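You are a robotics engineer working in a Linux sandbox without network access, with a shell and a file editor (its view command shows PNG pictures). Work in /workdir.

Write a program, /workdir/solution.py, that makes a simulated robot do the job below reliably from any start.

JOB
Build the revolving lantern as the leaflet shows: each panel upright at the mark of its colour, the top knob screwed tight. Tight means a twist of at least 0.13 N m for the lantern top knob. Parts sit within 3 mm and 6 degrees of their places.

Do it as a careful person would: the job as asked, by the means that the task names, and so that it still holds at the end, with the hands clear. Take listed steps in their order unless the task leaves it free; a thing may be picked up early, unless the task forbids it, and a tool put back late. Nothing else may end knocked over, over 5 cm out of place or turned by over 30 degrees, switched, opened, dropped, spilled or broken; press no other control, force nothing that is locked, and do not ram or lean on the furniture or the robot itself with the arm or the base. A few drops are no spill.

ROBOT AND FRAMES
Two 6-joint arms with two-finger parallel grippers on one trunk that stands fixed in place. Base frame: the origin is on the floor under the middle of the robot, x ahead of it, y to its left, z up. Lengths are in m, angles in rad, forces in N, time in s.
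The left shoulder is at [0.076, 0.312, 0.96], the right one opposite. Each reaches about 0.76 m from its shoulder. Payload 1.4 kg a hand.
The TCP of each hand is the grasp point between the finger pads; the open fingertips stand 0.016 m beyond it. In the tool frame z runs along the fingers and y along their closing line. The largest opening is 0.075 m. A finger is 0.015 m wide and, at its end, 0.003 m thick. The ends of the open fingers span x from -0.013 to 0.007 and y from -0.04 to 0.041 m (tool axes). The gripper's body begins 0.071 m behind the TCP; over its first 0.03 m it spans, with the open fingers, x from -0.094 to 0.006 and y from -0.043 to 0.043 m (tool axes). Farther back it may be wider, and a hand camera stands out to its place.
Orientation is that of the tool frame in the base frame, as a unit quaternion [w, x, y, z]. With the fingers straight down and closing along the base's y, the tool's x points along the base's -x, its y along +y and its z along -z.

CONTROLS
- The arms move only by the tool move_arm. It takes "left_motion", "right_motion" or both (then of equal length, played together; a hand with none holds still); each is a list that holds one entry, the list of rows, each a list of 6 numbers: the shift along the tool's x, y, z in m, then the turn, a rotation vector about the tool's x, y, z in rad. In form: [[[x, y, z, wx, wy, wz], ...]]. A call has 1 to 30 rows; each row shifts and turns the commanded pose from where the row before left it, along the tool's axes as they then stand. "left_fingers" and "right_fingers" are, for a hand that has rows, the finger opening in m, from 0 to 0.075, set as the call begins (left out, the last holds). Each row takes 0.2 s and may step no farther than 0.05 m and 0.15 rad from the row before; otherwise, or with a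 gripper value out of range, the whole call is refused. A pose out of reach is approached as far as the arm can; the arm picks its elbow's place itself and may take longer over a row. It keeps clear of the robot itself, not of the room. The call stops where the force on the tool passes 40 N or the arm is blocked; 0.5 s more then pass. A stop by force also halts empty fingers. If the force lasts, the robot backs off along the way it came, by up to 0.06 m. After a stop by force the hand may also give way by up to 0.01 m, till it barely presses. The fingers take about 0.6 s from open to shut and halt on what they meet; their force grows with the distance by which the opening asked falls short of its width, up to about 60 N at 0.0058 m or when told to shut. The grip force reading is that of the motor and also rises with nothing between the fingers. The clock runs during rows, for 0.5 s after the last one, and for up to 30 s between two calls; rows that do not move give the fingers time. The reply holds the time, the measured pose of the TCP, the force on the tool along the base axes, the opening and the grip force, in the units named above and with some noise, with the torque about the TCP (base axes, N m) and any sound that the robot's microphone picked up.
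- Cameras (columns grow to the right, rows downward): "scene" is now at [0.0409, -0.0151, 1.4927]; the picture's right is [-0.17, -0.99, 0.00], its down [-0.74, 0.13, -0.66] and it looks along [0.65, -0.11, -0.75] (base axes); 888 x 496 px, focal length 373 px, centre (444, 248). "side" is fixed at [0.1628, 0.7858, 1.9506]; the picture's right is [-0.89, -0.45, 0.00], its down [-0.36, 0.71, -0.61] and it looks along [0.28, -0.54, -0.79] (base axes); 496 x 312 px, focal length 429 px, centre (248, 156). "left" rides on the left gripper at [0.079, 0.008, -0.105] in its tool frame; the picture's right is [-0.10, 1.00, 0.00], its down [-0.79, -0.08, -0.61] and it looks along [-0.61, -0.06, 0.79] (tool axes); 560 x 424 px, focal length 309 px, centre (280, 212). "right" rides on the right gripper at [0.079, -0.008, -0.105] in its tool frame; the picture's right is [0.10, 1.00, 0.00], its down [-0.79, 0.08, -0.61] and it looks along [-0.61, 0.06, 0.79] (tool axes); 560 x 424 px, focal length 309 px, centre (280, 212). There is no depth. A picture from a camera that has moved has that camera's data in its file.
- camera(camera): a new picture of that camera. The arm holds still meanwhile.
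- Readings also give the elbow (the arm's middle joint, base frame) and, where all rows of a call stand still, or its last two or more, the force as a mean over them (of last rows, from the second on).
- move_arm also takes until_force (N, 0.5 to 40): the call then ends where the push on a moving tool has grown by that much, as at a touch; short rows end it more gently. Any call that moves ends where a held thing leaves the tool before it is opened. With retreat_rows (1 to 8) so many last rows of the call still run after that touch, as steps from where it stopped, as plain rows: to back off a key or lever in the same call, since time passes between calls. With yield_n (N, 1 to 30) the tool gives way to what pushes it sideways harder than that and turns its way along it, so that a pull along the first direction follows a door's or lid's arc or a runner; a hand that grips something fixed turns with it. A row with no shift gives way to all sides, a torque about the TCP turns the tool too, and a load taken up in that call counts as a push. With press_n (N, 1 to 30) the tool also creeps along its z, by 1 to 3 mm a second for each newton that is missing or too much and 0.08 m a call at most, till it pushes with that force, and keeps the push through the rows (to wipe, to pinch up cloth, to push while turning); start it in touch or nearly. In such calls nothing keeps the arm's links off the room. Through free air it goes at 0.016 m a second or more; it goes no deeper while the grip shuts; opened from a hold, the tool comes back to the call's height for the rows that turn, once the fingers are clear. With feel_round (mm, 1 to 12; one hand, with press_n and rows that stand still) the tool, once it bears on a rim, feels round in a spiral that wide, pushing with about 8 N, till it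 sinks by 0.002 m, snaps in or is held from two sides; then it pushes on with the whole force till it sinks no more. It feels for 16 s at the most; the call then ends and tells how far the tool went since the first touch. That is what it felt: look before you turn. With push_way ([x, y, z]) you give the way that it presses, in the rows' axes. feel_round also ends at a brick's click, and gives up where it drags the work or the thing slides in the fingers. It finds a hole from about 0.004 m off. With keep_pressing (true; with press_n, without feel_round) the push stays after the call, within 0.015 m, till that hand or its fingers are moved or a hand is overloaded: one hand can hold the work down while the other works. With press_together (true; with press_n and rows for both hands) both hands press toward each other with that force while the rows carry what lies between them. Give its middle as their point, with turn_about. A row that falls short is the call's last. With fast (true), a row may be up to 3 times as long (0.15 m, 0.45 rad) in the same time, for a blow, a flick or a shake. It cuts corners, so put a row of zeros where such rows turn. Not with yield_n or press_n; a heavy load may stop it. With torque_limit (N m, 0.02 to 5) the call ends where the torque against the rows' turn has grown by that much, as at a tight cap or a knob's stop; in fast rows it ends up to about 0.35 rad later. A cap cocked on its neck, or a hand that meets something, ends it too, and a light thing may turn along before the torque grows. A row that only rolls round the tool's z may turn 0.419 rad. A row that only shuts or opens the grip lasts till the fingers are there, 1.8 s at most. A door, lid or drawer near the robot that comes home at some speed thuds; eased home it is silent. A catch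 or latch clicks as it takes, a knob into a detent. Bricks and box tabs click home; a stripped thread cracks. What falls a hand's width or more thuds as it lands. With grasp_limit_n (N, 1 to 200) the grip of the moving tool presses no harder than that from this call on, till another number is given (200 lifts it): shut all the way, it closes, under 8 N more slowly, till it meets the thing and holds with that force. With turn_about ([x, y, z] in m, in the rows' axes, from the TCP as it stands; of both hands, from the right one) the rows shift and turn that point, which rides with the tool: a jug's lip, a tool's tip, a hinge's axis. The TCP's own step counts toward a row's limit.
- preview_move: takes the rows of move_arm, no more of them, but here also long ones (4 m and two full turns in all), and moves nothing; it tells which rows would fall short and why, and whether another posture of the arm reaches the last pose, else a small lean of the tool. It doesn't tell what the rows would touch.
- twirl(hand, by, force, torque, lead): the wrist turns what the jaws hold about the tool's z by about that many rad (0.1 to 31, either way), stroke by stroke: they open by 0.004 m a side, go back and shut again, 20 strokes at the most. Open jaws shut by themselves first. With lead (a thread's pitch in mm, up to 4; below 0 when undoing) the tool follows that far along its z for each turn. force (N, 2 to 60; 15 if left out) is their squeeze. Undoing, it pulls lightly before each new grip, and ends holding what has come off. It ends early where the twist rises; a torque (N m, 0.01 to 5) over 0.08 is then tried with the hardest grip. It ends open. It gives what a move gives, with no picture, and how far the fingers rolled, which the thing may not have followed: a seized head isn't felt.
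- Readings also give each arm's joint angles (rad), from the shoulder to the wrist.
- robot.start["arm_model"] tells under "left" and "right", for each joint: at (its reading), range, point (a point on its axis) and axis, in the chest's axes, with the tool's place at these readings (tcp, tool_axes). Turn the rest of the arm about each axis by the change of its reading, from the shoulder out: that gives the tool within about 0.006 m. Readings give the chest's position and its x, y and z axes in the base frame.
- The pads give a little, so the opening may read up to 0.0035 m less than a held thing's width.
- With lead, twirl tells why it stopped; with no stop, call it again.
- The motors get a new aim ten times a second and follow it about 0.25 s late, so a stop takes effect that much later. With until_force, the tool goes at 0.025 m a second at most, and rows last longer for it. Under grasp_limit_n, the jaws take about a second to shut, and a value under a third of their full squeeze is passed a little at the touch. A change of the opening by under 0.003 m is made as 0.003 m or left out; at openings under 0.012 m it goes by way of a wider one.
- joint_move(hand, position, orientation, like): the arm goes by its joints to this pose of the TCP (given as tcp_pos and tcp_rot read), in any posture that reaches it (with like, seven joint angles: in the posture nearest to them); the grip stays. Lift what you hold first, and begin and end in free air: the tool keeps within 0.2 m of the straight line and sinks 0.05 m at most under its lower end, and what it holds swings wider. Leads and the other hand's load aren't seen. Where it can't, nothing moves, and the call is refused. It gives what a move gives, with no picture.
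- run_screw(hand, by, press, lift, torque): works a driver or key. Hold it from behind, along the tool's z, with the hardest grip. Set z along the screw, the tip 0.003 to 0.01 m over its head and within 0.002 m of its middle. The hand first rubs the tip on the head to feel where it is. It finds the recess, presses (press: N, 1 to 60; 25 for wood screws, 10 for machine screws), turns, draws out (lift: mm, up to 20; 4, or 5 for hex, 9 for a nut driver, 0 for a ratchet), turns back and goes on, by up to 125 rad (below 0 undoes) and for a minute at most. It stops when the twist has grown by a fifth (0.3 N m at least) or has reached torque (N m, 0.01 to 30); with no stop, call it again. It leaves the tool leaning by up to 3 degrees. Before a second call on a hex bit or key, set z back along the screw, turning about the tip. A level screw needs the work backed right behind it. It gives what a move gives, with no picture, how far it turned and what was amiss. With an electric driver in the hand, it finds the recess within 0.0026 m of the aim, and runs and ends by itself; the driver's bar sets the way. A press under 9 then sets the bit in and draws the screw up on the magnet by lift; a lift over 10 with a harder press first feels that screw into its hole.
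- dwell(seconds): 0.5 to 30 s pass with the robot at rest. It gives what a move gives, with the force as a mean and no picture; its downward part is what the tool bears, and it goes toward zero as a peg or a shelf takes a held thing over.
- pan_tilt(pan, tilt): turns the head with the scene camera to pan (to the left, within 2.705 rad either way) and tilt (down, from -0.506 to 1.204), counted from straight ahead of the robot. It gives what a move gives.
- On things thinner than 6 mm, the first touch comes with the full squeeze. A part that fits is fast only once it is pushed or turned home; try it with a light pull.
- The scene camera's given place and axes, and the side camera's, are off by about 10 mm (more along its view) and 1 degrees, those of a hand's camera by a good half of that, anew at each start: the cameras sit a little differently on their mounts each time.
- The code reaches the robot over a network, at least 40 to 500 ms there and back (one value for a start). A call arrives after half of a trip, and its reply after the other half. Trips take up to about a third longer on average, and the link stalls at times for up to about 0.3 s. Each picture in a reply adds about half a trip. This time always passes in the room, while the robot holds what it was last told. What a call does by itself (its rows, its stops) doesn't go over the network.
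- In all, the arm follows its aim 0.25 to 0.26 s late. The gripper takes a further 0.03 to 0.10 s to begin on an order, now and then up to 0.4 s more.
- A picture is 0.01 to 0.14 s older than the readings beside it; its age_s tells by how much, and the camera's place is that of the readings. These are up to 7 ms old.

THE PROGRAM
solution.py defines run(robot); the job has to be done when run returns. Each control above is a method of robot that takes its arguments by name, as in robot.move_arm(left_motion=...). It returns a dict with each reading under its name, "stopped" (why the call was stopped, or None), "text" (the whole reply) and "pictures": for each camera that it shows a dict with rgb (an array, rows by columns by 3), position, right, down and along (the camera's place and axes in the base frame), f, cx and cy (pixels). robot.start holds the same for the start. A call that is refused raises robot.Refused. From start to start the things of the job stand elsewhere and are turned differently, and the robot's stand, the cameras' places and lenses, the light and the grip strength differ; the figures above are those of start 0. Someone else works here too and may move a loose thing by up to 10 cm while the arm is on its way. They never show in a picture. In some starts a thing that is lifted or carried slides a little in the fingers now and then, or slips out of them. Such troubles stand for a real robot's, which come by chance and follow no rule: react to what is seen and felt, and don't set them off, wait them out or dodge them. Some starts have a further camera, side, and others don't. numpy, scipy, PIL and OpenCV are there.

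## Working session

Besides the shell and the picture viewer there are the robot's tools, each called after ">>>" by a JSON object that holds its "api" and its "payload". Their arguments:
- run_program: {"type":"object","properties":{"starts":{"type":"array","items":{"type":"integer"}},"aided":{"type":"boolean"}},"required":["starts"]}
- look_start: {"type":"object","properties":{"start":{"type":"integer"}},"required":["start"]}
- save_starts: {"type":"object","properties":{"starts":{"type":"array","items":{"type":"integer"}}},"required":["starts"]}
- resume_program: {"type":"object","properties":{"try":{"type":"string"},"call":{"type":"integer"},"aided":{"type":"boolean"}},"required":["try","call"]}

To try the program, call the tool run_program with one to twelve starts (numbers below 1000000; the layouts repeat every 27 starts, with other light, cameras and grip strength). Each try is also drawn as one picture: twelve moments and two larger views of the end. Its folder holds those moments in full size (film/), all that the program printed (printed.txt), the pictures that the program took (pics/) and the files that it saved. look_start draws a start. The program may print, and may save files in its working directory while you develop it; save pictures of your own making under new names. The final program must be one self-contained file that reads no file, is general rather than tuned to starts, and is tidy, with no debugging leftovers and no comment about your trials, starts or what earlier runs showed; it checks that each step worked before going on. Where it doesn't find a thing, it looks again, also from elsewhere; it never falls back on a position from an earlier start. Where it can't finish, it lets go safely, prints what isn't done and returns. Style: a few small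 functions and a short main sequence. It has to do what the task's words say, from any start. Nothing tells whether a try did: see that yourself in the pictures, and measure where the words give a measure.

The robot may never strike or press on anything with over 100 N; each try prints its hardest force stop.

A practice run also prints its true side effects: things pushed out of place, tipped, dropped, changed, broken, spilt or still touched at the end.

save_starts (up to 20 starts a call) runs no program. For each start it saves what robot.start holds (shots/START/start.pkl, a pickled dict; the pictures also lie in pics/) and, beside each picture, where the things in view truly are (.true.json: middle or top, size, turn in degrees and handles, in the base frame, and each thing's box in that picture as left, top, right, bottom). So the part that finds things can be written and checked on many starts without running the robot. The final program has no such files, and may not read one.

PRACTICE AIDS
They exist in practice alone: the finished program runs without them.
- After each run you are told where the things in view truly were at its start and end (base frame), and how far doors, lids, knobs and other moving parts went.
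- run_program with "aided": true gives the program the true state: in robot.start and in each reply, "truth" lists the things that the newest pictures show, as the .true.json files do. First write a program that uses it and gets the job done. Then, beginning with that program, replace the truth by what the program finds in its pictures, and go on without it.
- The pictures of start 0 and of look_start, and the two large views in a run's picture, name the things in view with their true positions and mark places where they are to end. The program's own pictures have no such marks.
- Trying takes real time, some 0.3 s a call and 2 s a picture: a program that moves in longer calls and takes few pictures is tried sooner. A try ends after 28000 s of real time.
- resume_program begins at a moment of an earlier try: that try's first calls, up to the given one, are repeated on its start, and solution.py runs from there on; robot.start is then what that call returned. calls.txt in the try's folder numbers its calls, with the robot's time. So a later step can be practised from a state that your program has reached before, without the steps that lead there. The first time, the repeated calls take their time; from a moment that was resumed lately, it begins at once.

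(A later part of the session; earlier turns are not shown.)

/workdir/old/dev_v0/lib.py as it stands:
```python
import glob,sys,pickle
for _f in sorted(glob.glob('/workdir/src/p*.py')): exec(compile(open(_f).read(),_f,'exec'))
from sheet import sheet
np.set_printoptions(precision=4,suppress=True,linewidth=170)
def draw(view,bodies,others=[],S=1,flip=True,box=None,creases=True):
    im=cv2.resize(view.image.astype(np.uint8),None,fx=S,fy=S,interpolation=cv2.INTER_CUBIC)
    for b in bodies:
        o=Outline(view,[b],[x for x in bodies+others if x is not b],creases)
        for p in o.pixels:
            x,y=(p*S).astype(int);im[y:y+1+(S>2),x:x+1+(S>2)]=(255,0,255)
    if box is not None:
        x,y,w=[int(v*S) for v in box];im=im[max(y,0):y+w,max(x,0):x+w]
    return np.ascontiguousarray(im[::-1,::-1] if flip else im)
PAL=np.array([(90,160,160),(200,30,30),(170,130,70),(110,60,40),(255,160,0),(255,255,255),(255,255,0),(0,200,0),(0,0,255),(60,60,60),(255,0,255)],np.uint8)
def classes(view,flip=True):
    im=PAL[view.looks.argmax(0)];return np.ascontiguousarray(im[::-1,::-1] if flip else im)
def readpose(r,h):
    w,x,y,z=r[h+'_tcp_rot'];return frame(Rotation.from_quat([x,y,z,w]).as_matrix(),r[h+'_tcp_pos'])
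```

```bash
cd /workdir; cat runs/035_start70/log.txt | cut -c1-220 | head -150
```

```text
== raise_arms  ok: call 3, view 0, 8 s, cpu 4
 worst 0.7 [ 0.  0. -1.  0.  0.  0.]
 worst 3.8 [ 0.  0. -0. -0. -0.  0.]
 worst 3.5 [-0.  0. -0.  0. -0. -0.]
 worst 3.6 [-0.  0. -0.  0.  0.  0.]
 worst 6.4 [-0. -0. -0.  0.  0.  0.]
 worst 6.4 [-0.  3. -0.  0. -3. -0.]
 worst 6.4 [-1.  2. -0.  1. -2. -1.]
 worst 6.4 [-1.  2. -0.  1. -2. -1.]
 worst 6.4 [-1.  2. -0.  1. -2. -1.]
 worst 6.3 [-1.  2. -0.  1. -2. -1.]
calibration [(array([ 0.2, -0.1,  0.2, -1.8,  1.1,  2.9]), array([-7., -5.,  1.])), (array([-0.3,  0.1,  0. ,  0.5,  1.5, -0.5]), array([ 3., -4., -1.]))] [0.5319 0.0515 0.74  ] -73.93021338051018
  TRUE base [0.529, 0.052, 0.83] -74.0 0 [  0. 180.]
head [ 8.2 -8.4 -7.3  0.1  0.7  0.2]
 inspect stand True 0.94 [-0.9 -1.8 -5.   0.6 -0.  -1.1]
 inspect rack True 0.91 [ 3.6 -9.  -3.8 -0.6 -0.4  0.7]
 inspect roof True 0.95 [ 1.2 -0.5  0.3  0.4 -0.8 -0.2]
 inspect drum True 0.91 [-0.8 -0.3 -0.2 -0.4 -0.1 -0.8]
 inspect light True 0.92 [-0.1 -0.5 -1.1 -0.1  0.   5.4]
 inspect knob True 0.83 [ -0.1  -3.3  -3.8 -25.3   0.1  -0. ]
head [11.6 -3.5 10.  -0.2 -0.8  0.2]
== survey  ok: call 46, view 18, 132 s, cpu 28
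 [base 0.71/179 1] [stand 0.84/223 0] [rack 0.74/250 1] [roof 0.97/116 0] [drum 0.88/36 1] [light 0.71/14 1] [knob 0.78/12 3]
regrasp knob right 53 53 lean 90 [ 0.46 -0.51] True
 reach knob right tilt 53 change [ 0.4 -1.2 -1.   1.2 -0.   0.8] 0.84
  grip 0.0
Trying again: the knob was not between the fingers.
 inspect knob True 0.59 [  -1.9   13.3   82.9 -156.3    0.    -0.3]
 [base 0.72/179 1] [stand 0.84/223 0] [rack 0.74/250 1] [roof 0.97/116 0] [drum 0.89/36 1] [light 0.70/14 1] [knob 0.85/11 4]
regrasp knob right 49 49 lean 90 [ 0.43 -0.47] True
 reach knob right tilt 49 change [  0.4  -4.    1.9 -16.   -0.  -13.9] 0.51
 inspect knob True 0.73 [  0.7  -5.    0.2 -13.4   0.    0. ]
Trying again: the knob is not where it was.
 [base 0.72/179 1] [stand 0.84/223 0] [rack 0.74/251 1] [roof 0.96/116 0] [drum 0.88/36 1] [light 0.70/14 1] [knob 0.81/10 5]
regrasp knob right 52 52 lean 90 [ 0.43 -0.47] True
 reach knob right tilt 52 change [ -6.   -0.1  14.7 -11.4   0.1  -8.9] 0.53
 inspect knob True 0.63 [  4.6 -15.9  10.5 -23.3  -0.2  -0.1]
Trying again: the knob is not where it was.
 [base 0.71/179 1] [stand 0.84/223 0] [rack 0.74/251 1] [roof 0.97/116 1] [drum 0.89/36 1] [light 0.70/14 1] [knob 0.84/10 4]
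regrasp knob right 49 49 lean 90 [ 0.43 -0.47] True
 reach knob right tilt 49 change [ -4.2  -2.5   9.9 -13.4   0.  -11.7] 0.55
 inspect knob True 0.62 [  0.8 -12.5   7.4 -16.7   0.1  -0. ]
Trying again: the knob is not where it was.
 [base 0.71/179 1] [stand 0.84/223 0] [rack 0.74/250 1] [roof 0.97/116 0] [drum 0.88/36 1] [light 0.69/14 1] [knob 0.84/11 6]
regrasp knob right 52 52 lean 90 [ 0.43 -0.47] True
 reach knob right tilt 52 change [-10.7  -1.6  21.7 -20.1   0.2 -15.5] 0.51
 inspect knob True 0.71 [  3.1 -23.4  14.  -20.8  -0.2  -0.2]
Trying again: the knob is not where it was.
 [base 0.71/179 1] [stand 0.84/223 0] [rack 0.74/251 1] [roof 0.97/116 0] [drum 0.89/36 1] [light 0.70/14 1] [knob 0.76/10 6]
regrasp knob right 48 48 lean 90 [ 0.43 -0.47] True
 reach knob right tilt 48 change [-5.   2.1 11.4 -5.3  0.1 -4.8] 0.59
['right hand out of reach, approached as far as the arm can: row 3 (row 3: the arm is stretched; short by 0.005 m and 0.0 rad)']
Trying again: the right arm stopped: out of reach.
 [base 0.71/179 1] [stand 0.84/223 0] [rack 0.74/250 1] [roof 0.97/116 0] [drum 0.89/36 1] [light 0.68/14 1] [knob 0.70/10 6]
regrasp knob right 52 52 lean 90 [ 0.43 -0.47] True
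 reach knob right tilt 52 change [ -6.4  -1.2   8.3 -13.   -0.  -10.2] 0.58
 inspect knob True 0.61 [  1.1 -18.4  17.7 -25.9   0.2  -0.1]
Trying again: the knob is not where it was.
 [base 0.71/179 1] [stand 0.84/223 0] [rack 0.74/250 1] [roof 0.97/116 1] [drum 0.88/36 1] [light 0.70/14 1] [knob 0.86/10 6]
regrasp knob right 53 53 lean 90 [ 0.43 -0.47] True
 reach knob right tilt 53 change [-4.   3.  10.3 -3.4  0.  -2.7] 0.39
['right hand out of reach, approached as far as the arm can: row 1 (row 1: the arm is stretched; short by 0.004 m and 0.0 rad)']
Trying again: the right arm stopped: out of reach.
  TRUE base [0.529, 0.052, 0.83] -74.0 0 [  0. 180.]
== try_step light FAILED: call 101, view 40, 292 s, cpu 48
== stand_clear  ok: call 102, view 40, 299 s, cpu 49
Not done: fitting light, fitting drum, fitting post 1, fitting post 2, fitting post 3, fitting post 4, fitting green, fitting yellow, fitting blue, fitting red, fitting roof, fitting knob, tightening the knob.
```

View /workdir/runs/035_start70/film.png

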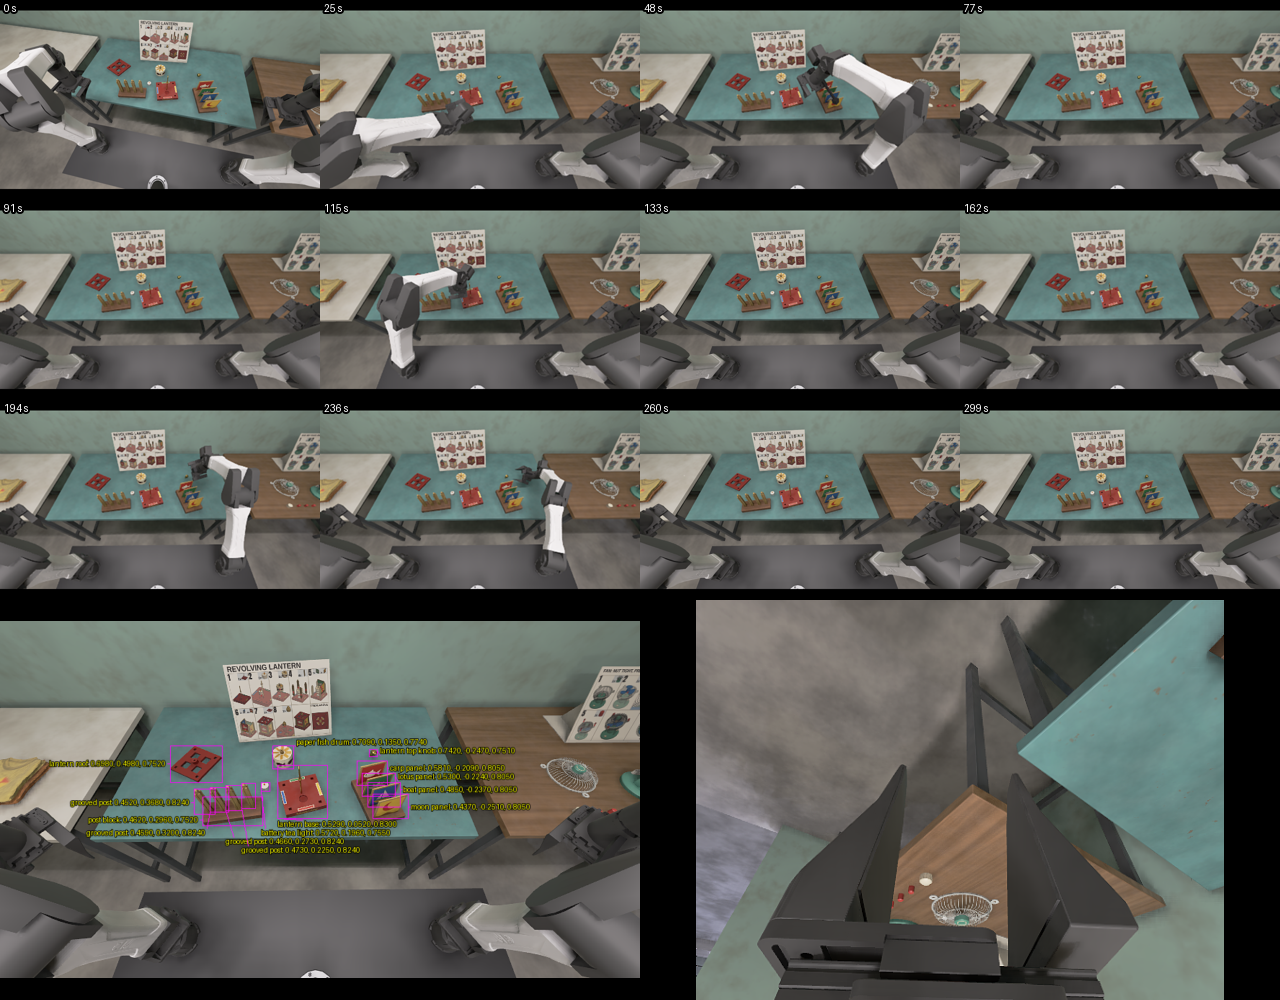

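```bash
cd /workdir; cat runs/035_start70/views.txt | cut -c1-120; cat dev/tile.py; cat src/p3_parts.py; grep -n "def resting" -A22 src/*.py
```

```text
0 survey call 4
1 calibrate call 6
2 calibrate call 8
3 calibrate call 10
4 calibrate call 12
5 calibrate call 14
6 calibrate call 18
7 calibrate call 20
8 calibrate call 22
9 calibrate call 24
10 calibrate call 26
11 survey call 29
12 inspect stand call 31
13 inspect rack call 34
14 inspect roof call 37
15 inspect drum call 39
16 inspect light call 41
17 inspect knob call 44
18 look over call 47
19 reach knob call 49
20 inspect knob call 57
21 look over call 59
22 reach knob call 61
23 inspect knob call 63
24 look over call 65
25 reach knob call 67
26 inspect knob call 69
27 look over call 71
28 reach knob call 73
29 inspect knob call 75
30 look over call 77
31 reach knob call 79
32 inspect knob call 81
33 look over call 83
34 reach knob call 85
35 look over call 90
36 reach knob call 92
37 inspect knob call 94
38 look over call 96
39 reach knob call 98
"""python3 tile.py RUN START|- n,n,n [x,y,w]: the program's views with the model drawn in"""
from lib import *
def tile(ims,cols=3,w=600,out='/tmp/a.jpg'):
    ims=[cv2.imread(f) if isinstance(f,str) else f for f in ims]
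    ims=[cv2.resize(i,(w,int(i.shape[0]*w/i.shape[1])),interpolation=cv2.INTER_AREA) for i in ims]
    h=max(i.shape[0] for i in ims);ims=[np.pad(i,((0,h-i.shape[0]),(0,0),(0,0))) for i in ims]
    while len(ims)%cols: ims.append(ims[0]*0)
    cv2.imwrite(out,np.vstack([np.hstack(ims[i:i+cols]) for i in range(0,len(ims),cols)]),[1,90])
def rundir(run,s='-'): return glob.glob(f'/workdir/runs/{int(run):03d}_start'+(s if s!='-' else '*'))[0]
def scene(d,n):
    from mock import cell_for
    k=pickle.load(open(f'{d}/v/{int(n):03d}.pkl','rb'));rgb=cv2.imdecode(k['jpg'],1)
    v=View(dict(rgb=rgb,f=k['f'],cx=rgb.shape[1]/2,cy=rgb.shape[0]/2),k['pose'],k['tint'])
    c=cell_for(0);c.things={n:Body(n,SHAPES[n.split()[0]],T) for n,T,p in k['bodies'] if n.split()[0] in SHAPES}
    for a,r in zip(c.arms,k.get('roots',[])): a.root=a.read_root=r
    for a,(q,w,m) in zip(c.arms,k['arms']): a.width=w;a.mount=m;a.stand_at(chain(a.root,q)[-1])
    for n,T,p in k['bodies']:
        if p in c.things: c.things[n].attach(c.things[p])
    return k,v,c
if __name__=='__main__':
    d=rundir(*sys.argv[1:3]);ims=[]
    for n in sys.argv[3].split(','):
        k,v,c=scene(d,n);S=2;box=None
        if len(sys.argv)>4:
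            name,w=sys.argv[4].split(',')[:2];w=int(w);S=max(2,round(600/w));z=float((sys.argv[4].split(',')+[0])[2])
            p=v.project(apply(c.things[name].pose,np.array([0,0,z*MM])));box=(*np.clip(p-w/2,0,v.size-w),w)
        im=draw(v,list(c.things.values()),[b for a in c.arms for b in a.bodies()],S=S,flip=v.size[0]<600,box=box)[...,::-1].copy()
        cv2.putText(im,k['label'],(5,25),0,0.8,(0,255,255),2);ims.append(im)
    cols=min(len(ims),3) if len(ims)!=4 else 2
    tile(ims,cols,min({1:1120,2:800,3:600}[cols],ims[0].shape[1]))
# ---------------------------------------------------------------- the kit and the arm (mm; z = 0 at a part's foot)

MARKS = {"yellow": 0, "green": 1, "blue": 2, "red": 3}


def base_shape():
    solids = [box("red", (0, 76, 76), (22, 76, 76)), disc(22, 16, (0, -26)),
              lathe("brass", (22, 2.9), (178, 2.9), (179.5, 1.8)), lathe("brass", (106.6, 6.9), (109.8, 6.9))]
    for colour, k in MARKS.items():
        flats = (patch("other", 22, 5.3, 5.3, (56, 56)), patch("white", 22, 5.9, 30.1, (68, 0)),
                 patch(colour, 22.1, 3.9, 28.1, (68, 0)))
        solids += [quarter(flat, k) for flat in flats]
    return Shape(solids, 4 * MM, 4 * MM)


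def roof_shape():
    holes = (patch("other", 9, 5.6, 5.6, (56, 56)), patch("other", 9, 16, 16, (28, 28)))
    return Shape([box("red", (0, 73, 73), (9, 73, 73)), lathe("red", (9, 11.9), (24, 11.9)), disc(24, 3.6)]
                 + [quarter(hole, k) for hole in holes for k in range(4)], 4 * MM)


def post_shape():
    rail = "wood", np.vstack([box("wood", (19, 3.1, 3.1), (129, 3.1, 3.1), at=(5.9, 5.9))[1],
                              box("wood", (15, 2.9, 2.9), (133, 2.9, 2.9), at=(6.1, 6.1))[1]])
    core = box("wood", (0, 3.3, 3.3), (2.5, 4.95, 4.95), (145.5, 4.95, 4.95), (148, 3.3, 3.3))
    return Shape([core] + [quarter(rail, k) for k in range(4)], skin=4 * MM)


def panel_shape(colour):
    faces = [box(colour, (6.3, 44.2, 0.02), (112.7, 44.2, 0.02), at=(0, side * 2.07)) for side in (-1, 1)]
    return Shape([box("wood", (0, 50.5, 2.05), (119, 50.5, 2.05))] + faces, 3 * MM)


def finger_shape(side):
    a, b, c = (6.08, 2.36, 16), (5.35, -0.1, 16), (-4.87, -0.1, 16.2)
    d, e, f = (7.0, 6.77, -12.32), (-14.6, -0.2, 5.4), (7.0, 0.3, -12.32)
    root = [(7.95, 20.69, -48), (-60.48, 2.38, -48), (7.95, 3, -48)]
    return Shape([("grey", np.array(points) * [1, side, 1] * MM) for points in ([a, b, c, d, e, f], [d, e, f] + root)],
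                 1 * MM, 4 * MM)


def palm_shape(side):
    camera = box("grey", (-11, 11, 12), (11, 11, 12))[1] @ ry(38 * DEG)
    return Shape([box("grey", (-101, 50, 44), (-70, 50, 44), at=(-44, 0)),
                  box("grey", (-70, 48, 30), (-56, 48, 30), at=(-42, 0)),
                  lathe("grey", (-200, 36), (-101, 32), at=(-44, 0), sides=8),
                  box("grey", (-121, 42, 5), (-109, 42, 5), at=(28, 6 * side)),
                  ("grey", camera + np.array([91, 9 * side, -121]) * MM)], 20 * MM, 8 * MM)


def link_shape(material, length, half_width):
    return Shape([box(material, (-40, half_width, half_width), (length + 40, half_width, half_width))], 0.1, 18 * MM)


SHAPES = {
    "base": base_shape(), "roof": roof_shape(), "post": post_shape(),
    "light": Shape([lathe("white", (0, 15), (15.8, 15)), lathe("brass", (16, 2), (21, 3.6), (30.5, 0.6))], 2 * MM, 4 * MM),
    "drum": Shape([lathe("white", (0, 40), (52, 40)), lathe("wood", (52, 7.9), (68, 7.9))], 3 * MM),
    "knob": Shape([lathe("brass", (0, 11), (2, 12.6), (15.7, 12.6), (20.5, 6.6)),
                   lathe("brass", (20.5, 6.6), (24.7, 7.7), (33, 0.8))], 1.5 * MM, 3 * MM),
    "stand": Shape([box("block", (0, 100, 40), (24, 100, 40))], 5 * MM, 6 * MM),
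    "rack": Shape([box("block", (0, 65, 100), (26, 65, 100))], 5 * MM, 6 * MM),
    "leaflet": Shape([("white", np.vstack([box("white", (0, 1.5, 210))[1], box("white", (260, 1.5, 210), at=(158, 0))[1]]))],
                     10 * MM, 10 * MM),
    **{colour: panel_shape(colour) for colour in [*MARKS, "other"]},
}
FINGERS = {side: finger_shape(side) for side in (1, -1)}
KNUCKLE = Shape([box("grey", (-70, 48, 12), (-48, 48, 12), at=(-41, 0))], 20 * MM, 8 * MM)
LINKS = [link_shape("white", 264, 40), link_shape("white", 252, 36), link_shape("grey", 70, 48)]


src/p4_vision.py:238:def resting(shape, R, spot, level=TABLE):
src/p4_vision.py-239-    """The pose of a shape that lies so turned on a level, with its middle over the spot."""
src/p4_vision.py-240-    return frame(R, np.r_[spot[:2] - (R @ shape.middle)[:2], level - (shape.corners @ R[2]).min()])
src/p4_vision.py-241-
src/p4_vision.py-242-
src/p4_vision.py-243-def level_at(spots, blocks):
src/p4_vision.py-244-    """How high a thing rests with its middle over these spots: on one of the blocks, or on the table."""
src/p4_vision.py-245-    level = np.full(np.shape(spots)[:-1], TABLE)
src/p4_vision.py-246-    for block in blocks:
src/p4_vision.py-247-        size = block.shape.solids[0][1].max(0)
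src/p4_vision.py-248-        level[(np.abs((spots[..., :2] - block.pose[:2, 3]) @ block.pose[:2, :2]) < size[:2]).all(-1)] = TABLE + size[2]
src/p4_vision.py-249-    return level
src/p4_vision.py-250-
src/p4_vision.py-251-
src/p4_vision.py-252-def likely_poses(view, body, looks, turns, area, blocks):
src/p4_vision.py-253-    """Where, between the area's two corners, the picture looks like the body at rest: scores and poses, best first."""
src/p4_vision.py-254-    size = np.sort(np.ptp(body.shape.corners, axis=0))[1]
src/p4_vision.py-255-    main, found = body.shape.material[0], []
src/p4_vision.py-256-    step = np.clip(size / 10, 2.5 * MM, 10 * MM)
src/p4_vision.py-257-    spots = np.mgrid[area[0, 0]:area[1, 0]:step, area[0, 1]:area[1, 1]:step].reshape(2, -1).T
src/p4_vision.py-258-    spots = np.c_[spots, level_at(spots, blocks)]
src/p4_vision.py-259-    blur = max(view.f * size / norm(spots.mean(0) - view.eye) / 6, 0.5)
src/p4_vision.py-260-    seen = cv2.GaussianBlur(looks[list(set(body.shape.material) - {M["other"]})].sum(0), (0, 0), blur)
```

```bash
cd /workdir; grep -v "^  sight\|^  poke\|^ \[\|^  down\|^ worst" runs/035_start102/log.txt | cut -c1-200
```

```text
== raise_arms  ok: call 3, view 0, 7 s, cpu 4
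calibration [(array([ 0.4,  0.6, -0.8, -3.2, -1.3, -4.3]), array([-17.,   7.,  -1.])), (array([-0.4,  0.3,  0.1,  0.4, -0.4,  0.1]), array([2., 1., 0.]))] [ 0.5011 -0.0482  0.74  ] -5.36383528763436
  TRUE base [0.498, -0.046, 0.83] -5.0 0 [  0. 180.]
head [-2.5  3.2  1.5 -0.5 -0.1  0.1]
 inspect stand True 0.92 [ 1.5  3.1 -4.6  1.4  0.1 -0.1]
 inspect rack True 0.9 [ 8.9 -1.3 -6.9 -0.4 -1.8  0.3]
 inspect roof True 0.99 [ 0.2  4.1 -4.6  0.4 -0.2 -0. ]
 inspect drum True 0.93 [-0.2 -0.6 -2.8 -0.3  0.  -3.8]
 inspect light True 0.98 [-1.3  0.6 -0.8 -0.  -0.  -2.8]
 inspect knob True 0.93 [ -0.5  -2.3  -1.3 -12.4  -0.    0. ]
head [ 7.4 -4.8 -0.8 -0.3 -0.6 -0.4]
== survey  ok: call 49, view 18, 141 s, cpu 34
regrasp knob right 40 40 lean 90 [ 0.46 -0.51] True
 reach knob right tilt 40 change [-1.8  2.2  5.8 -1.3 -0.1 -1.2] 0.76
  grip 0.0343
['right hand out of reach, approached as far as the arm can: row 1 (row 1: the arm is stretched; short by 0.006 m and 0.0 rad)']
Trying again: the right arm stopped: out of reach.
regrasp knob right 8 40 lean 90 [ 0.49 -0.47] False
 inspect knob True 0.84 [ 2.9 -8.1 -4.5  1.2  0.4  0.1]
regrasp knob right 35 35 lean 20 [ 0.42 -0.47] False
 reach knob right tilt 35 change [-1.8 -1.1  0.5  1.1  0.   1.5] 0.5
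  grip 0.024
 inspect knob True 0.39 [  2.1   7.2  10.2  76.6 -54.9  53.7]
regrasp knob right 35 35 lean 20 [ 0.42 -0.5 ] False
 reach knob right tilt 35 change [-0.3  0.1  1.6  0.4 -0.   0.6] 0.47
  grip 0.0241
 inspect knob True 0.83 [  6.2  -2.4  -9.   19.1  12.6 113.9]
shift [-52.7 -92.1   0.    0.    0.    0.4] 0.01
 reach base right tilt 25 change [-1.2 -0.2  0.  -0.1 -0.4 -0.1] 0.95
  grip 0.0053
 inspect base True 0.94 [-2.1  0.3 -0.8  0.1 -0.1  0.3]
 reach light right tilt 50 change [-0.1 -1.2 -1.9 -4.8 -0.4 -3.9] 0.77
  grip 0.0282
  TRUE base [0.428, -0.132, 0.83] -4.0 0 [  0. 180.]
  TRUE light [  1. -26.] -19.0 0 [18. 49.]
== try_step light ok: call 148, view 36, 319 s, cpu 57
 reach drum right tilt 35 change [ 0.5 -0.1  2.1 -0.6 -0.1 -0.5] 0.88
  grip 0.015
  TRUE base [0.428, -0.132, 0.83] -4.0 0 [  0. 180.]
  TRUE drum [0. 0.] -110.0 0 [ 62. 130.]
== try_step drum ok: call 190, view 49, 384 s, cpu 64
 reach post 1 right tilt 60 change [-3.3 -1.7  3.2 -0.2 -0.  -0.1] 0.92
  grip 0.0172
  along [[0.973, 0.0], [0.972, 0.0], [0.972, 0.001]] 35
  TRUE base [0.428, -0.132, 0.83] -4.0 0 [  0. 180.]
== try_step post 1 ok: call 224, view 59, 450 s, cpu 75
 reach post 2 left tilt 25 change [ 4.1 -4.3  6.4  0.2  0.   0.5] 0.9
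  grip 0.0173
  along [[0.904, 0.0], [0.91, 0.0], [0.897, 0.0]] 420
  TRUE base [0.428, -0.132, 0.83] -4.0 0 [  0. 180.]
== try_step post 2 ok: call 267, view 69, 521 s, cpu 85
 reach post 3 left tilt 40 change [ 0.5  0.4 -0.4 -0.  -0.  -0. ] 0.92
  grip 0.0172
  along [[0.865, 0.0], [0.862, 0.001], [0.866, 0.001]] 219
  TRUE base [0.428, -0.132, 0.83] -4.0 0 [  0. 180.]
== try_step post 3 ok: call 321, view 83, 603 s, cpu 98
shift [ 10.5 -26.2  -2.    1.2   1.1 -90.5] 0.045
 reach base right tilt 20 change [ 1.4  1.6  3.5 -0.5 -1.8 -0. ] 0.9
  grip 0.0053
 inspect base True 0.92 [ 0.6 -4.3 -2.2  0.3 -0.2 -0.4]
 reach post 4 left tilt 55 change [ 1.4 -0.5 -1.2  0.4 -0.   0.3] 0.97
  grip 0.0173
  along [[0.971, 0.0], [0.969, 0.007], [0.025, 0.024]] 39
Trying again: a post leans.
 reach tip right tilt 15 change [-1.7 -2.   3.1  0.1 -0.   0.4] 0.8
  TRUE base [0.427, -0.162, 0.83] -95.0 0 [  0. 180.]
  TRUE post [ 56. -56.] 1.0 0 [ 10. 158.]
  TRUE post [-56. -56.] 180.0 0 [ 10. 158.]
  TRUE post [-56.  55.] 270.0 0 [ 10. 158.]
  TRUE post [55. 56.] 180.0 0 [ 10. 158.]
== try_step post 4 ok: call 441, view 116, 842 s, cpu 161
 reach green right tilt 45 change [ 6.6  3.8 -0.8  0.9  0.1  0.9] 0.86
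  grip 0.0031
  along [[0.812, 0.0], [0.236, 0.008], [0.27, 0.02]] 359
  TRUE base [0.427, -0.162, 0.83] -95.0 0 [  0. 180.]
  TRUE green [-1. 56.] 0.0 0 [ 24. 143.]
== try_step green ok: call 497, view 130, 930 s, cpu 175
 reach yellow right tilt 25 change [ 0.5 -1.5  1.  -0.1 -0.  -0.2] 0.89
  grip 0.0031
  along [[0.885, -0.0], [0.878, -0.0], [0.45, 0.018]] 248
  TRUE base [0.427, -0.162, 0.83] -95.0 0 [  0. 180.]
  TRUE yellow [55.  1.] 270.0 0 [ 24. 143.]
== try_step yellow ok: call 557, view 146, 1026 s, cpu 196
 reach blue right tilt 25 change [ 0.9  0.   0.  -0.1 -0.  -0.1] 0.99
  grip 0.0031
  along [[0.993, 0.001], [0.976, 0.001], [0.356, 0.024]] 167
  TRUE base [0.427, -0.162, 0.83] -95.0 0 [  0. 180.]
  TRUE blue [-55.   0.] 270.0 0 [ 24. 143.]
== try_step blue ok: call 613, view 160, 1119 s, cpu 214
 reach red right tilt 26 change [ 0.7 -1.  -1.5 -0.1 -0.  -0.2] 0.9
  grip 0.0031
  along [[0.984, 0.0], [0.984, 0.0], [0.354, 0.024]] 64
  TRUE base [0.427, -0.162, 0.83] -95.0 0 [  0. 180.]
  TRUE red [ -1. -55.] 0.0 0 [ 24. 143.]
== try_step red ok: call 665, view 174, 1203 s, cpu 232
 reach roof left tilt 50 change [ 3.1  1.2  4.   0.3 -0.4 -0.1] 0.8
  grip 0.0218
Trying again: the roof does not go in.
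  wiggled 1 [-1.   0.   1.3 -0.2  0.5 -0.1]
  TRUE base [0.428, -0.163, 0.83] -95.0 0 [  0. 180.]
  TRUE roof [1. 1.] 89.0 0 [144. 168.]
== try_step roof ok: call 877, view 211, 1522 s, cpu 277
 reach knob right tilt 20 change [-2.6 -0.3  0.9 -3.   0.  -8.2] 0.58
  grip 0.0248
['right hand out of reach, approached as far as the arm can: row 9 (row 9: joint 4 at its end (1 is at the shoulder); short by 0.003 m and 0.017 rad)']
['right hand out of reach, approached as far as the arm can: row 2 (row 2: joint 4 at its end (1 is at the shoulder); short by 0.008 m and 0.0 rad)']
Trying again: the right arm stopped: out of reach.
Trying again: the knob does not go in.
Trying again: the knob does not go in.
 inspect base True 0.95 [ 0.9  1.1 -8.9 10.5 -0.8 -0.3]
Trying again: the lantern is not where it was.
['right hand out of reach, approached as far as the arm can: row 3 (row 3: the arm would meet the other arm; short by 0.003 m and 0.0 rad)']
['right hand out of reach, approached as far as the arm can: row 1 (row 1: the arm would meet the other arm; short by 0.006 m and 0.0 rad)']
Trying again: the right arm stopped: out of reach.
['right hand out of reach, approached as far as the arm can: row 1 (row 1: the arm would meet the other arm; short by 0.03 m and 0.052 rad)']
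Trying again: the right arm stopped: out of reach.
Trying again: the knob does not go in.
Trying again: the knob does not go in.
  TRUE base [0.482, -0.187, 0.83] -89.0 0 [  0. 180.]
  TRUE knob [-7. -9.] 257.0 173 [190. 227.]
== try_step knob FAILED: call 1584, view 385, 3178 s, cpu 984
Trying again: there is no place to put the knob.
Trying again: there is no place to put the knob.
Trying again: there is no place to put the knob.
Trying again: there is no place to put the knob.
== stand_clear  FAILED: call 1584, view 385, 3178 s, cpu 988
Not done: fitting knob, tightening the knob, getting the hands clear.
```

```bash
cd /workdir/dev; python3 tile.py 35 70 17,19,20,22,23,25,26,28,29 knob,70,12; cp /tmp/a.jpg /tmp/b.jpg; grep -n knob ../runs/035_start102/views.txt | head -16
```

```text
18:17 inspect knob call 47
20:19 reach knob call 52
22:21 inspect knob call 69
23:22 reach knob call 71
24:23 inspect knob call 85
25:24 reach knob call 87
26:25 inspect knob call 101
213:212 reach knob call 882
215:214 sight knob call 893
216:215 sight knob call 893
217:216 sight knob call 897
218:217 sight knob call 897
219:218 sight knob call 913
220:219 sight knob call 913
221:220 sight knob call 916
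222:221 sight knob call 916
```

View /tmp/b.jpg

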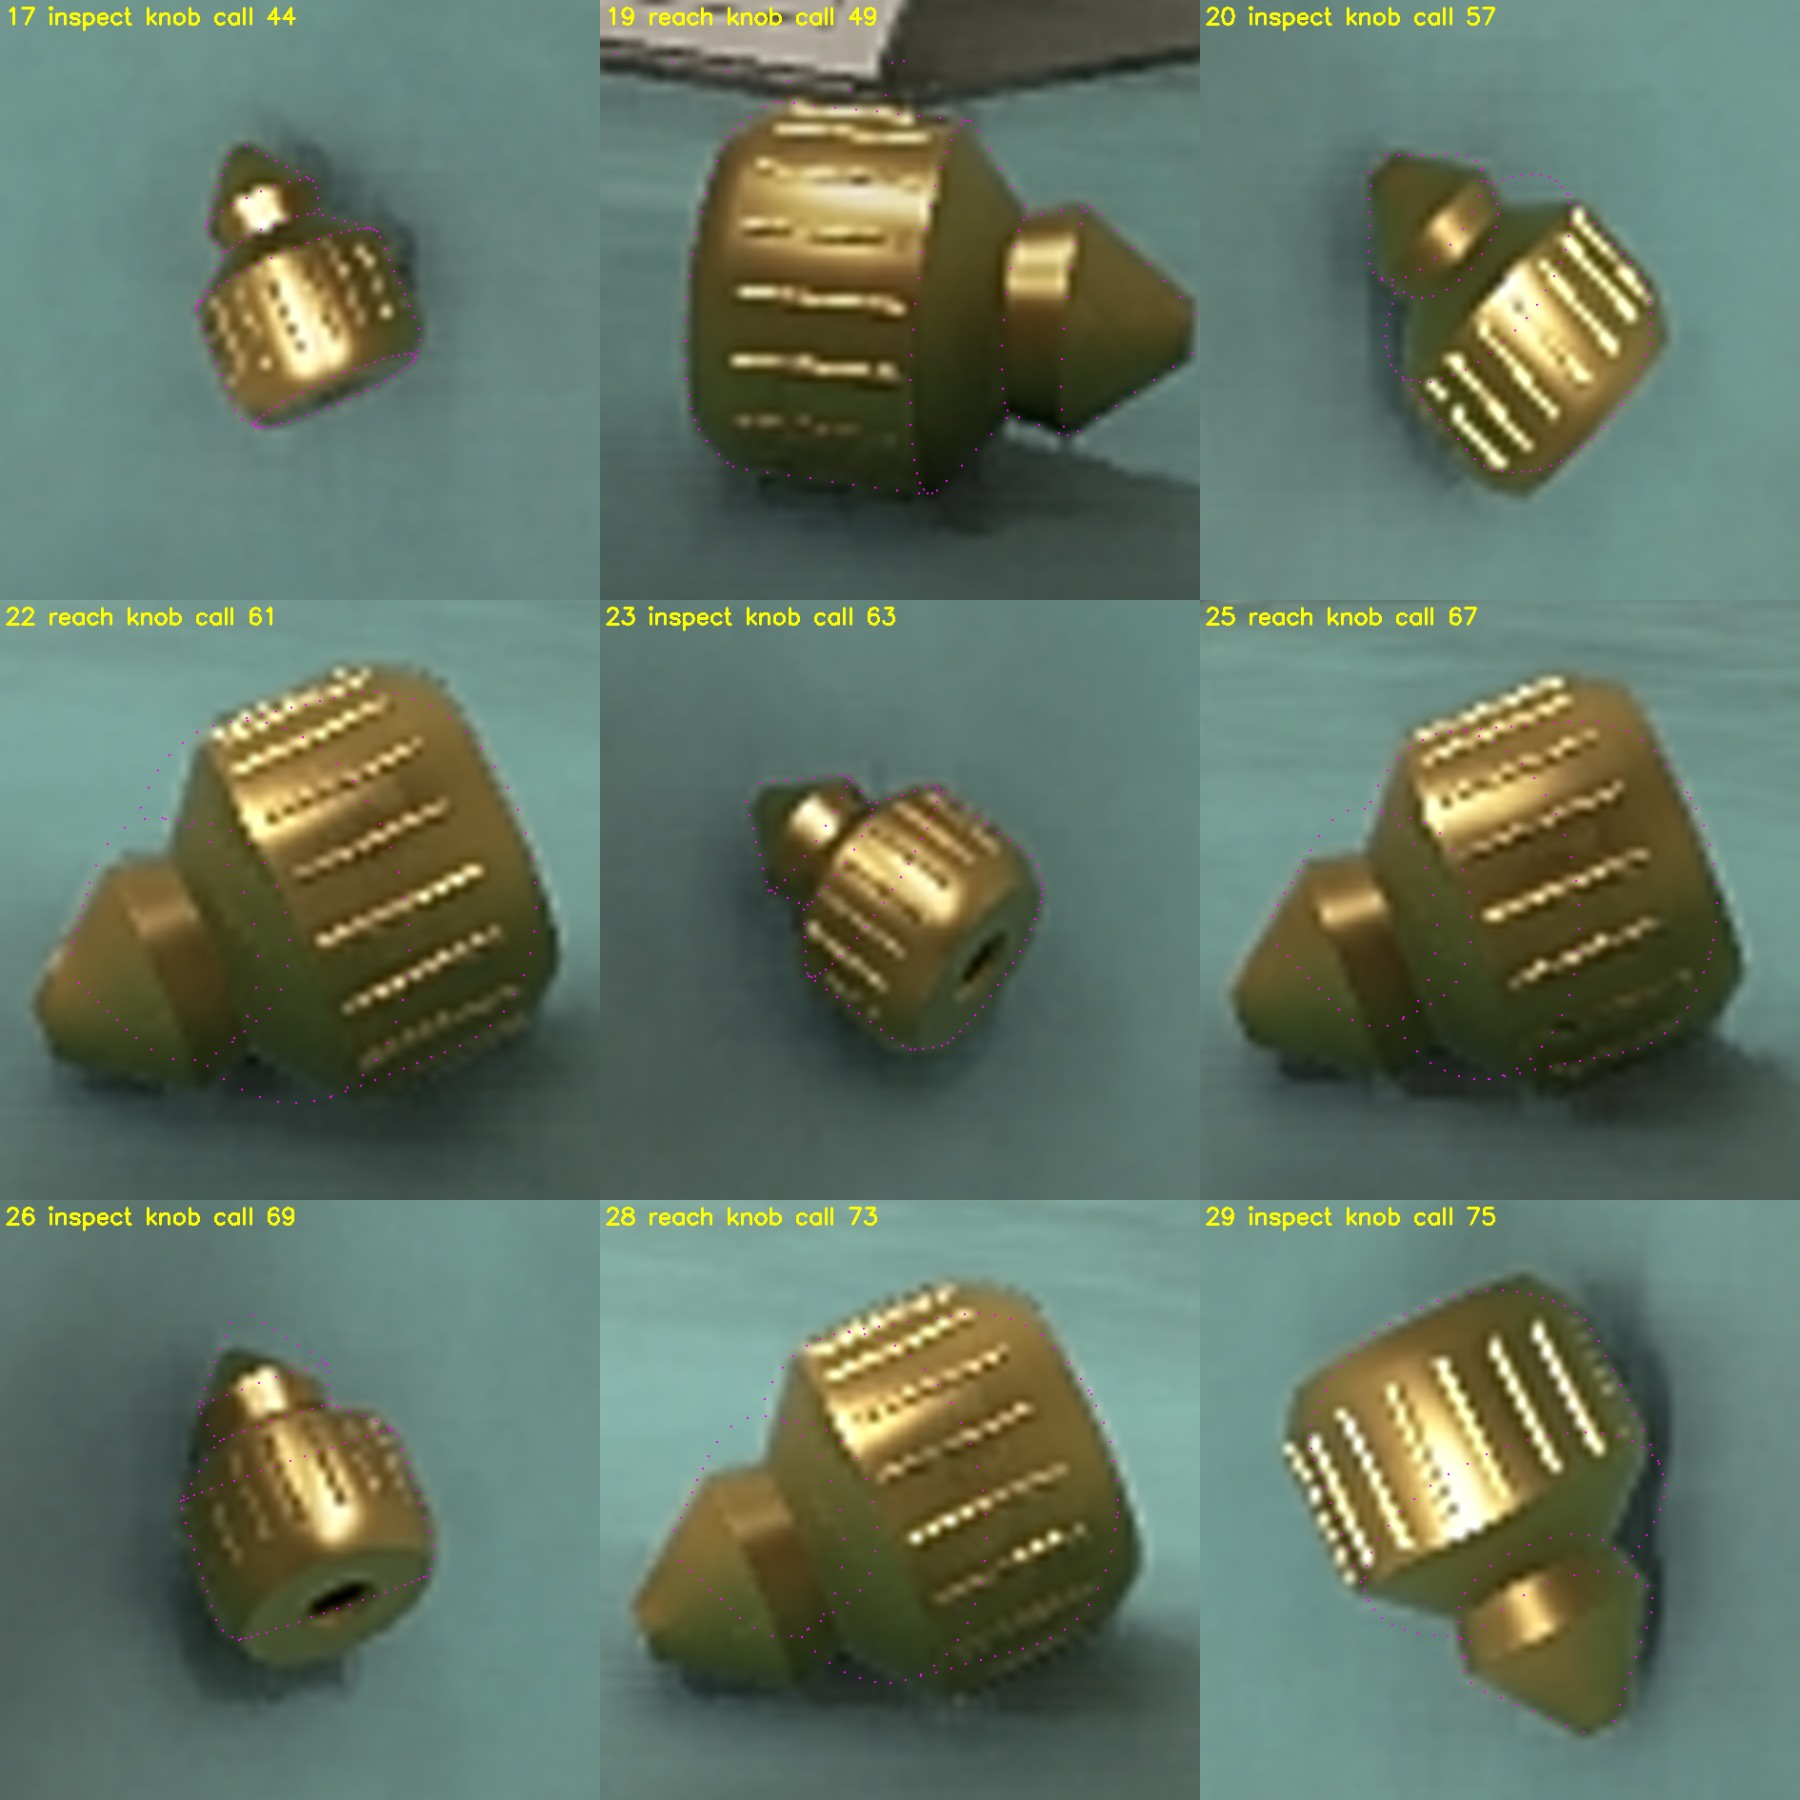

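```bash
cd /workdir/dev; python3 tile.py 35 102 17,19,21,22,23,24,25,212,214 knob,80,12; cp /tmp/a.jpg /tmp/b.jpg; sed -n 150,292p ../src/p4_vision.py
```

```text
        self.view, self.points, self.pixels, self.normals = view, points[keep], pixels[keep], normals[keep]
        self.bodies, self.number = bodies, rows[keep, 6].astype(int)
        self.material, self.own = material[1:, keep], own[:, keep] & (material[1:, keep] != M["other"])
        self.weight = np.minimum(norm(along[keep]) / 4, 1) * np.where(self.material[0] == self.material[1], 0.3, 1)

    def measure(self, reach):
        """Score each place across each edge point: is an edge there, with the right materials beside it?"""
        steps = np.arange(-reach - 2, reach + 2.1, 0.5)
        lines = self.pixels[:, None] + self.normals[:, None] * steps[:, None]
        tangents = self.normals[:, None, ::-1] * [1, -1]
        colours = sum(sample(self.view.image, lines + t * tangents) for t in (-1.2, 0, 1.2)) / 3
        change = norm(colours[:, 5:-3] - colours[:, 3:-5])
        step = np.zeros(change.shape)
        for side in (0, 1):
            for material in np.unique(self.material[side, self.own[side]]):
                rows = self.own[side] & (self.material[side] == material)
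                look = sample(self.view.looks[material], lines[rows])
                near = np.maximum(*((look[:, :-8], look[:, 2:-6]), (look[:, 8:], look[:, 6:-2]))[side])
                far = (look[:, 8:], look[:, :-8])[side]
                behind = self.material[1 - side, rows, None]
                contrast = np.where(behind == material, far, 1 - np.where(behind == M["other"], 0.6, 0.85) * far)
                step[rows] += near * contrast / self.own[:, rows].sum(0)[:, None]
        peak = np.pad((change[:, 1:-1] >= change[:, :-2]) & (change[:, 1:-1] > change[:, 2:]), ((0, 0), (1, 1)))
        before, after = np.roll(change, 1, 1), np.roll(change, -1, 1)
        self.offsets = steps[4:-4] + peak * 0.25 * (after - before) / (2 * change - before - after + 1e-6)
        self.scores = peak * step * change / (change + 12)

    def motion(self, play):
        """How far each point moves across its edge, in pixels, as the play's things shift and turn."""
        local = apply(inverse(self.view.pose), self.points)
        slope = np.c_[self.normals, -(self.normals * local[:, :2]).sum(1) / local[:, 2]] * self.view.f / local[:, 2:]
        slope = slope @ self.view.pose[:3, :3].T @ play.pivot[:3, :3]
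        moved = np.array([(body in play.bodies()) - (self.view in play.things) for body in self.bodies])
        return np.c_[slope, np.cross(apply(inverse(play.pivot), self.points), slope)] * moved[self.number, None]


class Play(namedtuple("Play", "things pivot spread")):
    """How far some bodies or views may be off together, along and about the pivot frame's axes (mm, degrees)."""

    def bodies(self):
        return [body for thing in self.things if isinstance(thing, Body) for body in thing.family()]


class Match(namedtuple("Match", "found shown information")):
    """Per body, how much of its edges a fit has found and how much should show; and how well the plays are known."""

    def share(self, *bodies):
        return sum(self.found[body] for body in bodies) / (self.count(*bodies) + 1)

    def count(self, *bodies):
        return sum(self.shown[body] for body in bodies)


def fit(views, plays, world, reaches=(12, 5, 2.5, 2), fixed=()):
    """Move things within their plays till their edges, and those of the fixed bodies, lie on the views' edges."""
    bodies = list(dict.fromkeys([*fixed, *(body for play in plays for body in play.bodies())]))
    others = [body for body in world if body not in bodies]
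    prior = np.diag(np.ravel([play.spread * np.repeat([MM, DEG], 3) for play in plays]) ** -2)
    so_far, found, shown, information = np.zeros(len(prior)), [0] * len(bodies), [0] * len(bodies), 0 * prior
    for reach in reaches:
        outlines = [o for o in (Outline(v, bodies, others, creases=reach <= 2) for v in views) if len(o.points)]
        if not outlines:
            break
        for outline in outlines:
            outline.measure(reach)
        J = np.vstack([np.hstack([outline.motion(play) for play in plays]) for outline in outlines])
        offsets, scores, weight, number = (np.concatenate([getattr(outline, name) for outline in outlines])
                                           for name in ("offsets", "scores", "weight", "number"))
        d = np.zeros(len(prior))
        for width in np.geomspace(reach * 0.6, max(reach * 0.12, 0.5), 8):
            vote = scores ** 2 * np.exp(-0.5 * ((offsets - (J @ d)[:, None]) / width) ** 2)
            w = weight * vote.sum(1) / (vote.sum(1) + 0.05) / max(width, 0.7) ** 2
            aim = (vote * offsets).sum(1) / (vote.sum(1) + 1e-9)
            information = J.T @ (J * w[:, None])
            d = np.linalg.solve(information + prior, J.T @ (w * aim) - prior @ so_far)
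        hit = ((scores > 0.15) & (np.abs(offsets - (J @ d)[:, None]) < 1)).any(1)
        found, shown = np.bincount(number, weight * hit, len(bodies)), np.bincount(number, weight, len(bodies))
        so_far += d
        for play, step in zip(plays, d.reshape(-1, 6)):
            for thing in play.things:
                thing.pose = play.pivot @ nudge(step) @ inverse(play.pivot) @ thing.pose
    return Match(dict(zip(bodies, found)), dict(zip(bodies, shown)), information)


def on_table(body, spread=(15, 15, 1.5, 0.5, 0.5, 15)):
    return Play([body], frame(p=body.middle), spread)


def resting(shape, R, spot, level=TABLE):
    """The pose of a shape that lies so turned on a level, with its middle over the spot."""
    return frame(R, np.r_[spot[:2] - (R @ shape.middle)[:2], level - (shape.corners @ R[2]).min()])


def level_at(spots, blocks):
    """How high a thing rests with its middle over these spots: on one of the blocks, or on the table."""
    level = np.full(np.shape(spots)[:-1], TABLE)
    for block in blocks:
        size = block.shape.solids[0][1].max(0)
        level[(np.abs((spots[..., :2] - block.pose[:2, 3]) @ block.pose[:2, :2]) < size[:2]).all(-1)] = TABLE + size[2]
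    return level


def likely_poses(view, body, looks, turns, area, blocks):
    """Where, between the area's two corners, the picture looks like the body at rest: scores and poses, best first."""
    size = np.sort(np.ptp(body.shape.corners, axis=0))[1]
    main, found = body.shape.material[0], []
    step = np.clip(size / 10, 2.5 * MM, 10 * MM)
    spots = np.mgrid[area[0, 0]:area[1, 0]:step, area[0, 1]:area[1, 1]:step].reshape(2, -1).T
    spots = np.c_[spots, level_at(spots, blocks)]
    blur = max(view.f * size / norm(spots.mean(0) - view.eye) / 6, 0.5)
    seen = cv2.GaussianBlur(looks[list(set(body.shape.material) - {M["other"]})].sum(0), (0, 0), blur)
    spots = spots[view.read(seen[None], spots + min(size / 2, 12 * MM) * UP, 0) > 0.15]
    tiles = np.c_[np.round(spots[:, :2] / (0.2 * (view.eye[2] - TABLE))), spots[:, 2]]
    for tile in np.unique(tiles, axis=0):
        near = spots[(tiles == tile).all(1)]
        for R in turns:
            body.pose = resting(body.shape, R, near.mean(0), tile[2])
            points, material, on, beside = view.stencil(body.family())
            solid = on & (material != M["other"])
            points = points + (near - near.mean(0))[:, None]
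            within, around = (mask / max(mask.sum(), 1) for mask in (solid, beside))
            scores = view.read(looks, points, np.where(solid, material, main)) @ (within - 0.5 * around)
            scores *= 0.3 + 0.7 * view.read(looks, points, M["table"]) @ around
            found.append((scores.max(), resting(body.shape, R, near[scores.argmax()], tile[2])))
    return sorted(found, key=first, reverse=True)


def search(view, body, world, turns, area, blocks=()):
    """Put the body where the view shows it best, and tell how well it fits there, from 0 to 1."""
    before, tried, best = body.pose, [], (0, body.pose)
    looks = view.unexplained([other for other in world if other not in body.family()])
    for score, pose in likely_poses(view, body, looks, turns, area, blocks):
        if score < 0.1 or len(tried) == 4:
            break
        if all(norm(pose[:3, 3] - other[:3, 3]) > 0.015 or norm(gap(pose, other)[3:]) > 20 * DEG for other in tried):
            tried.append(pose)
            body.pose = pose
            share = fit([view], [on_table(body)], world).share(*body.family())
            best = max(best, (np.sqrt(share * score), body.pose), key=first)
    body.pose = best[1] if best[0] else before
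    return best[0]
```

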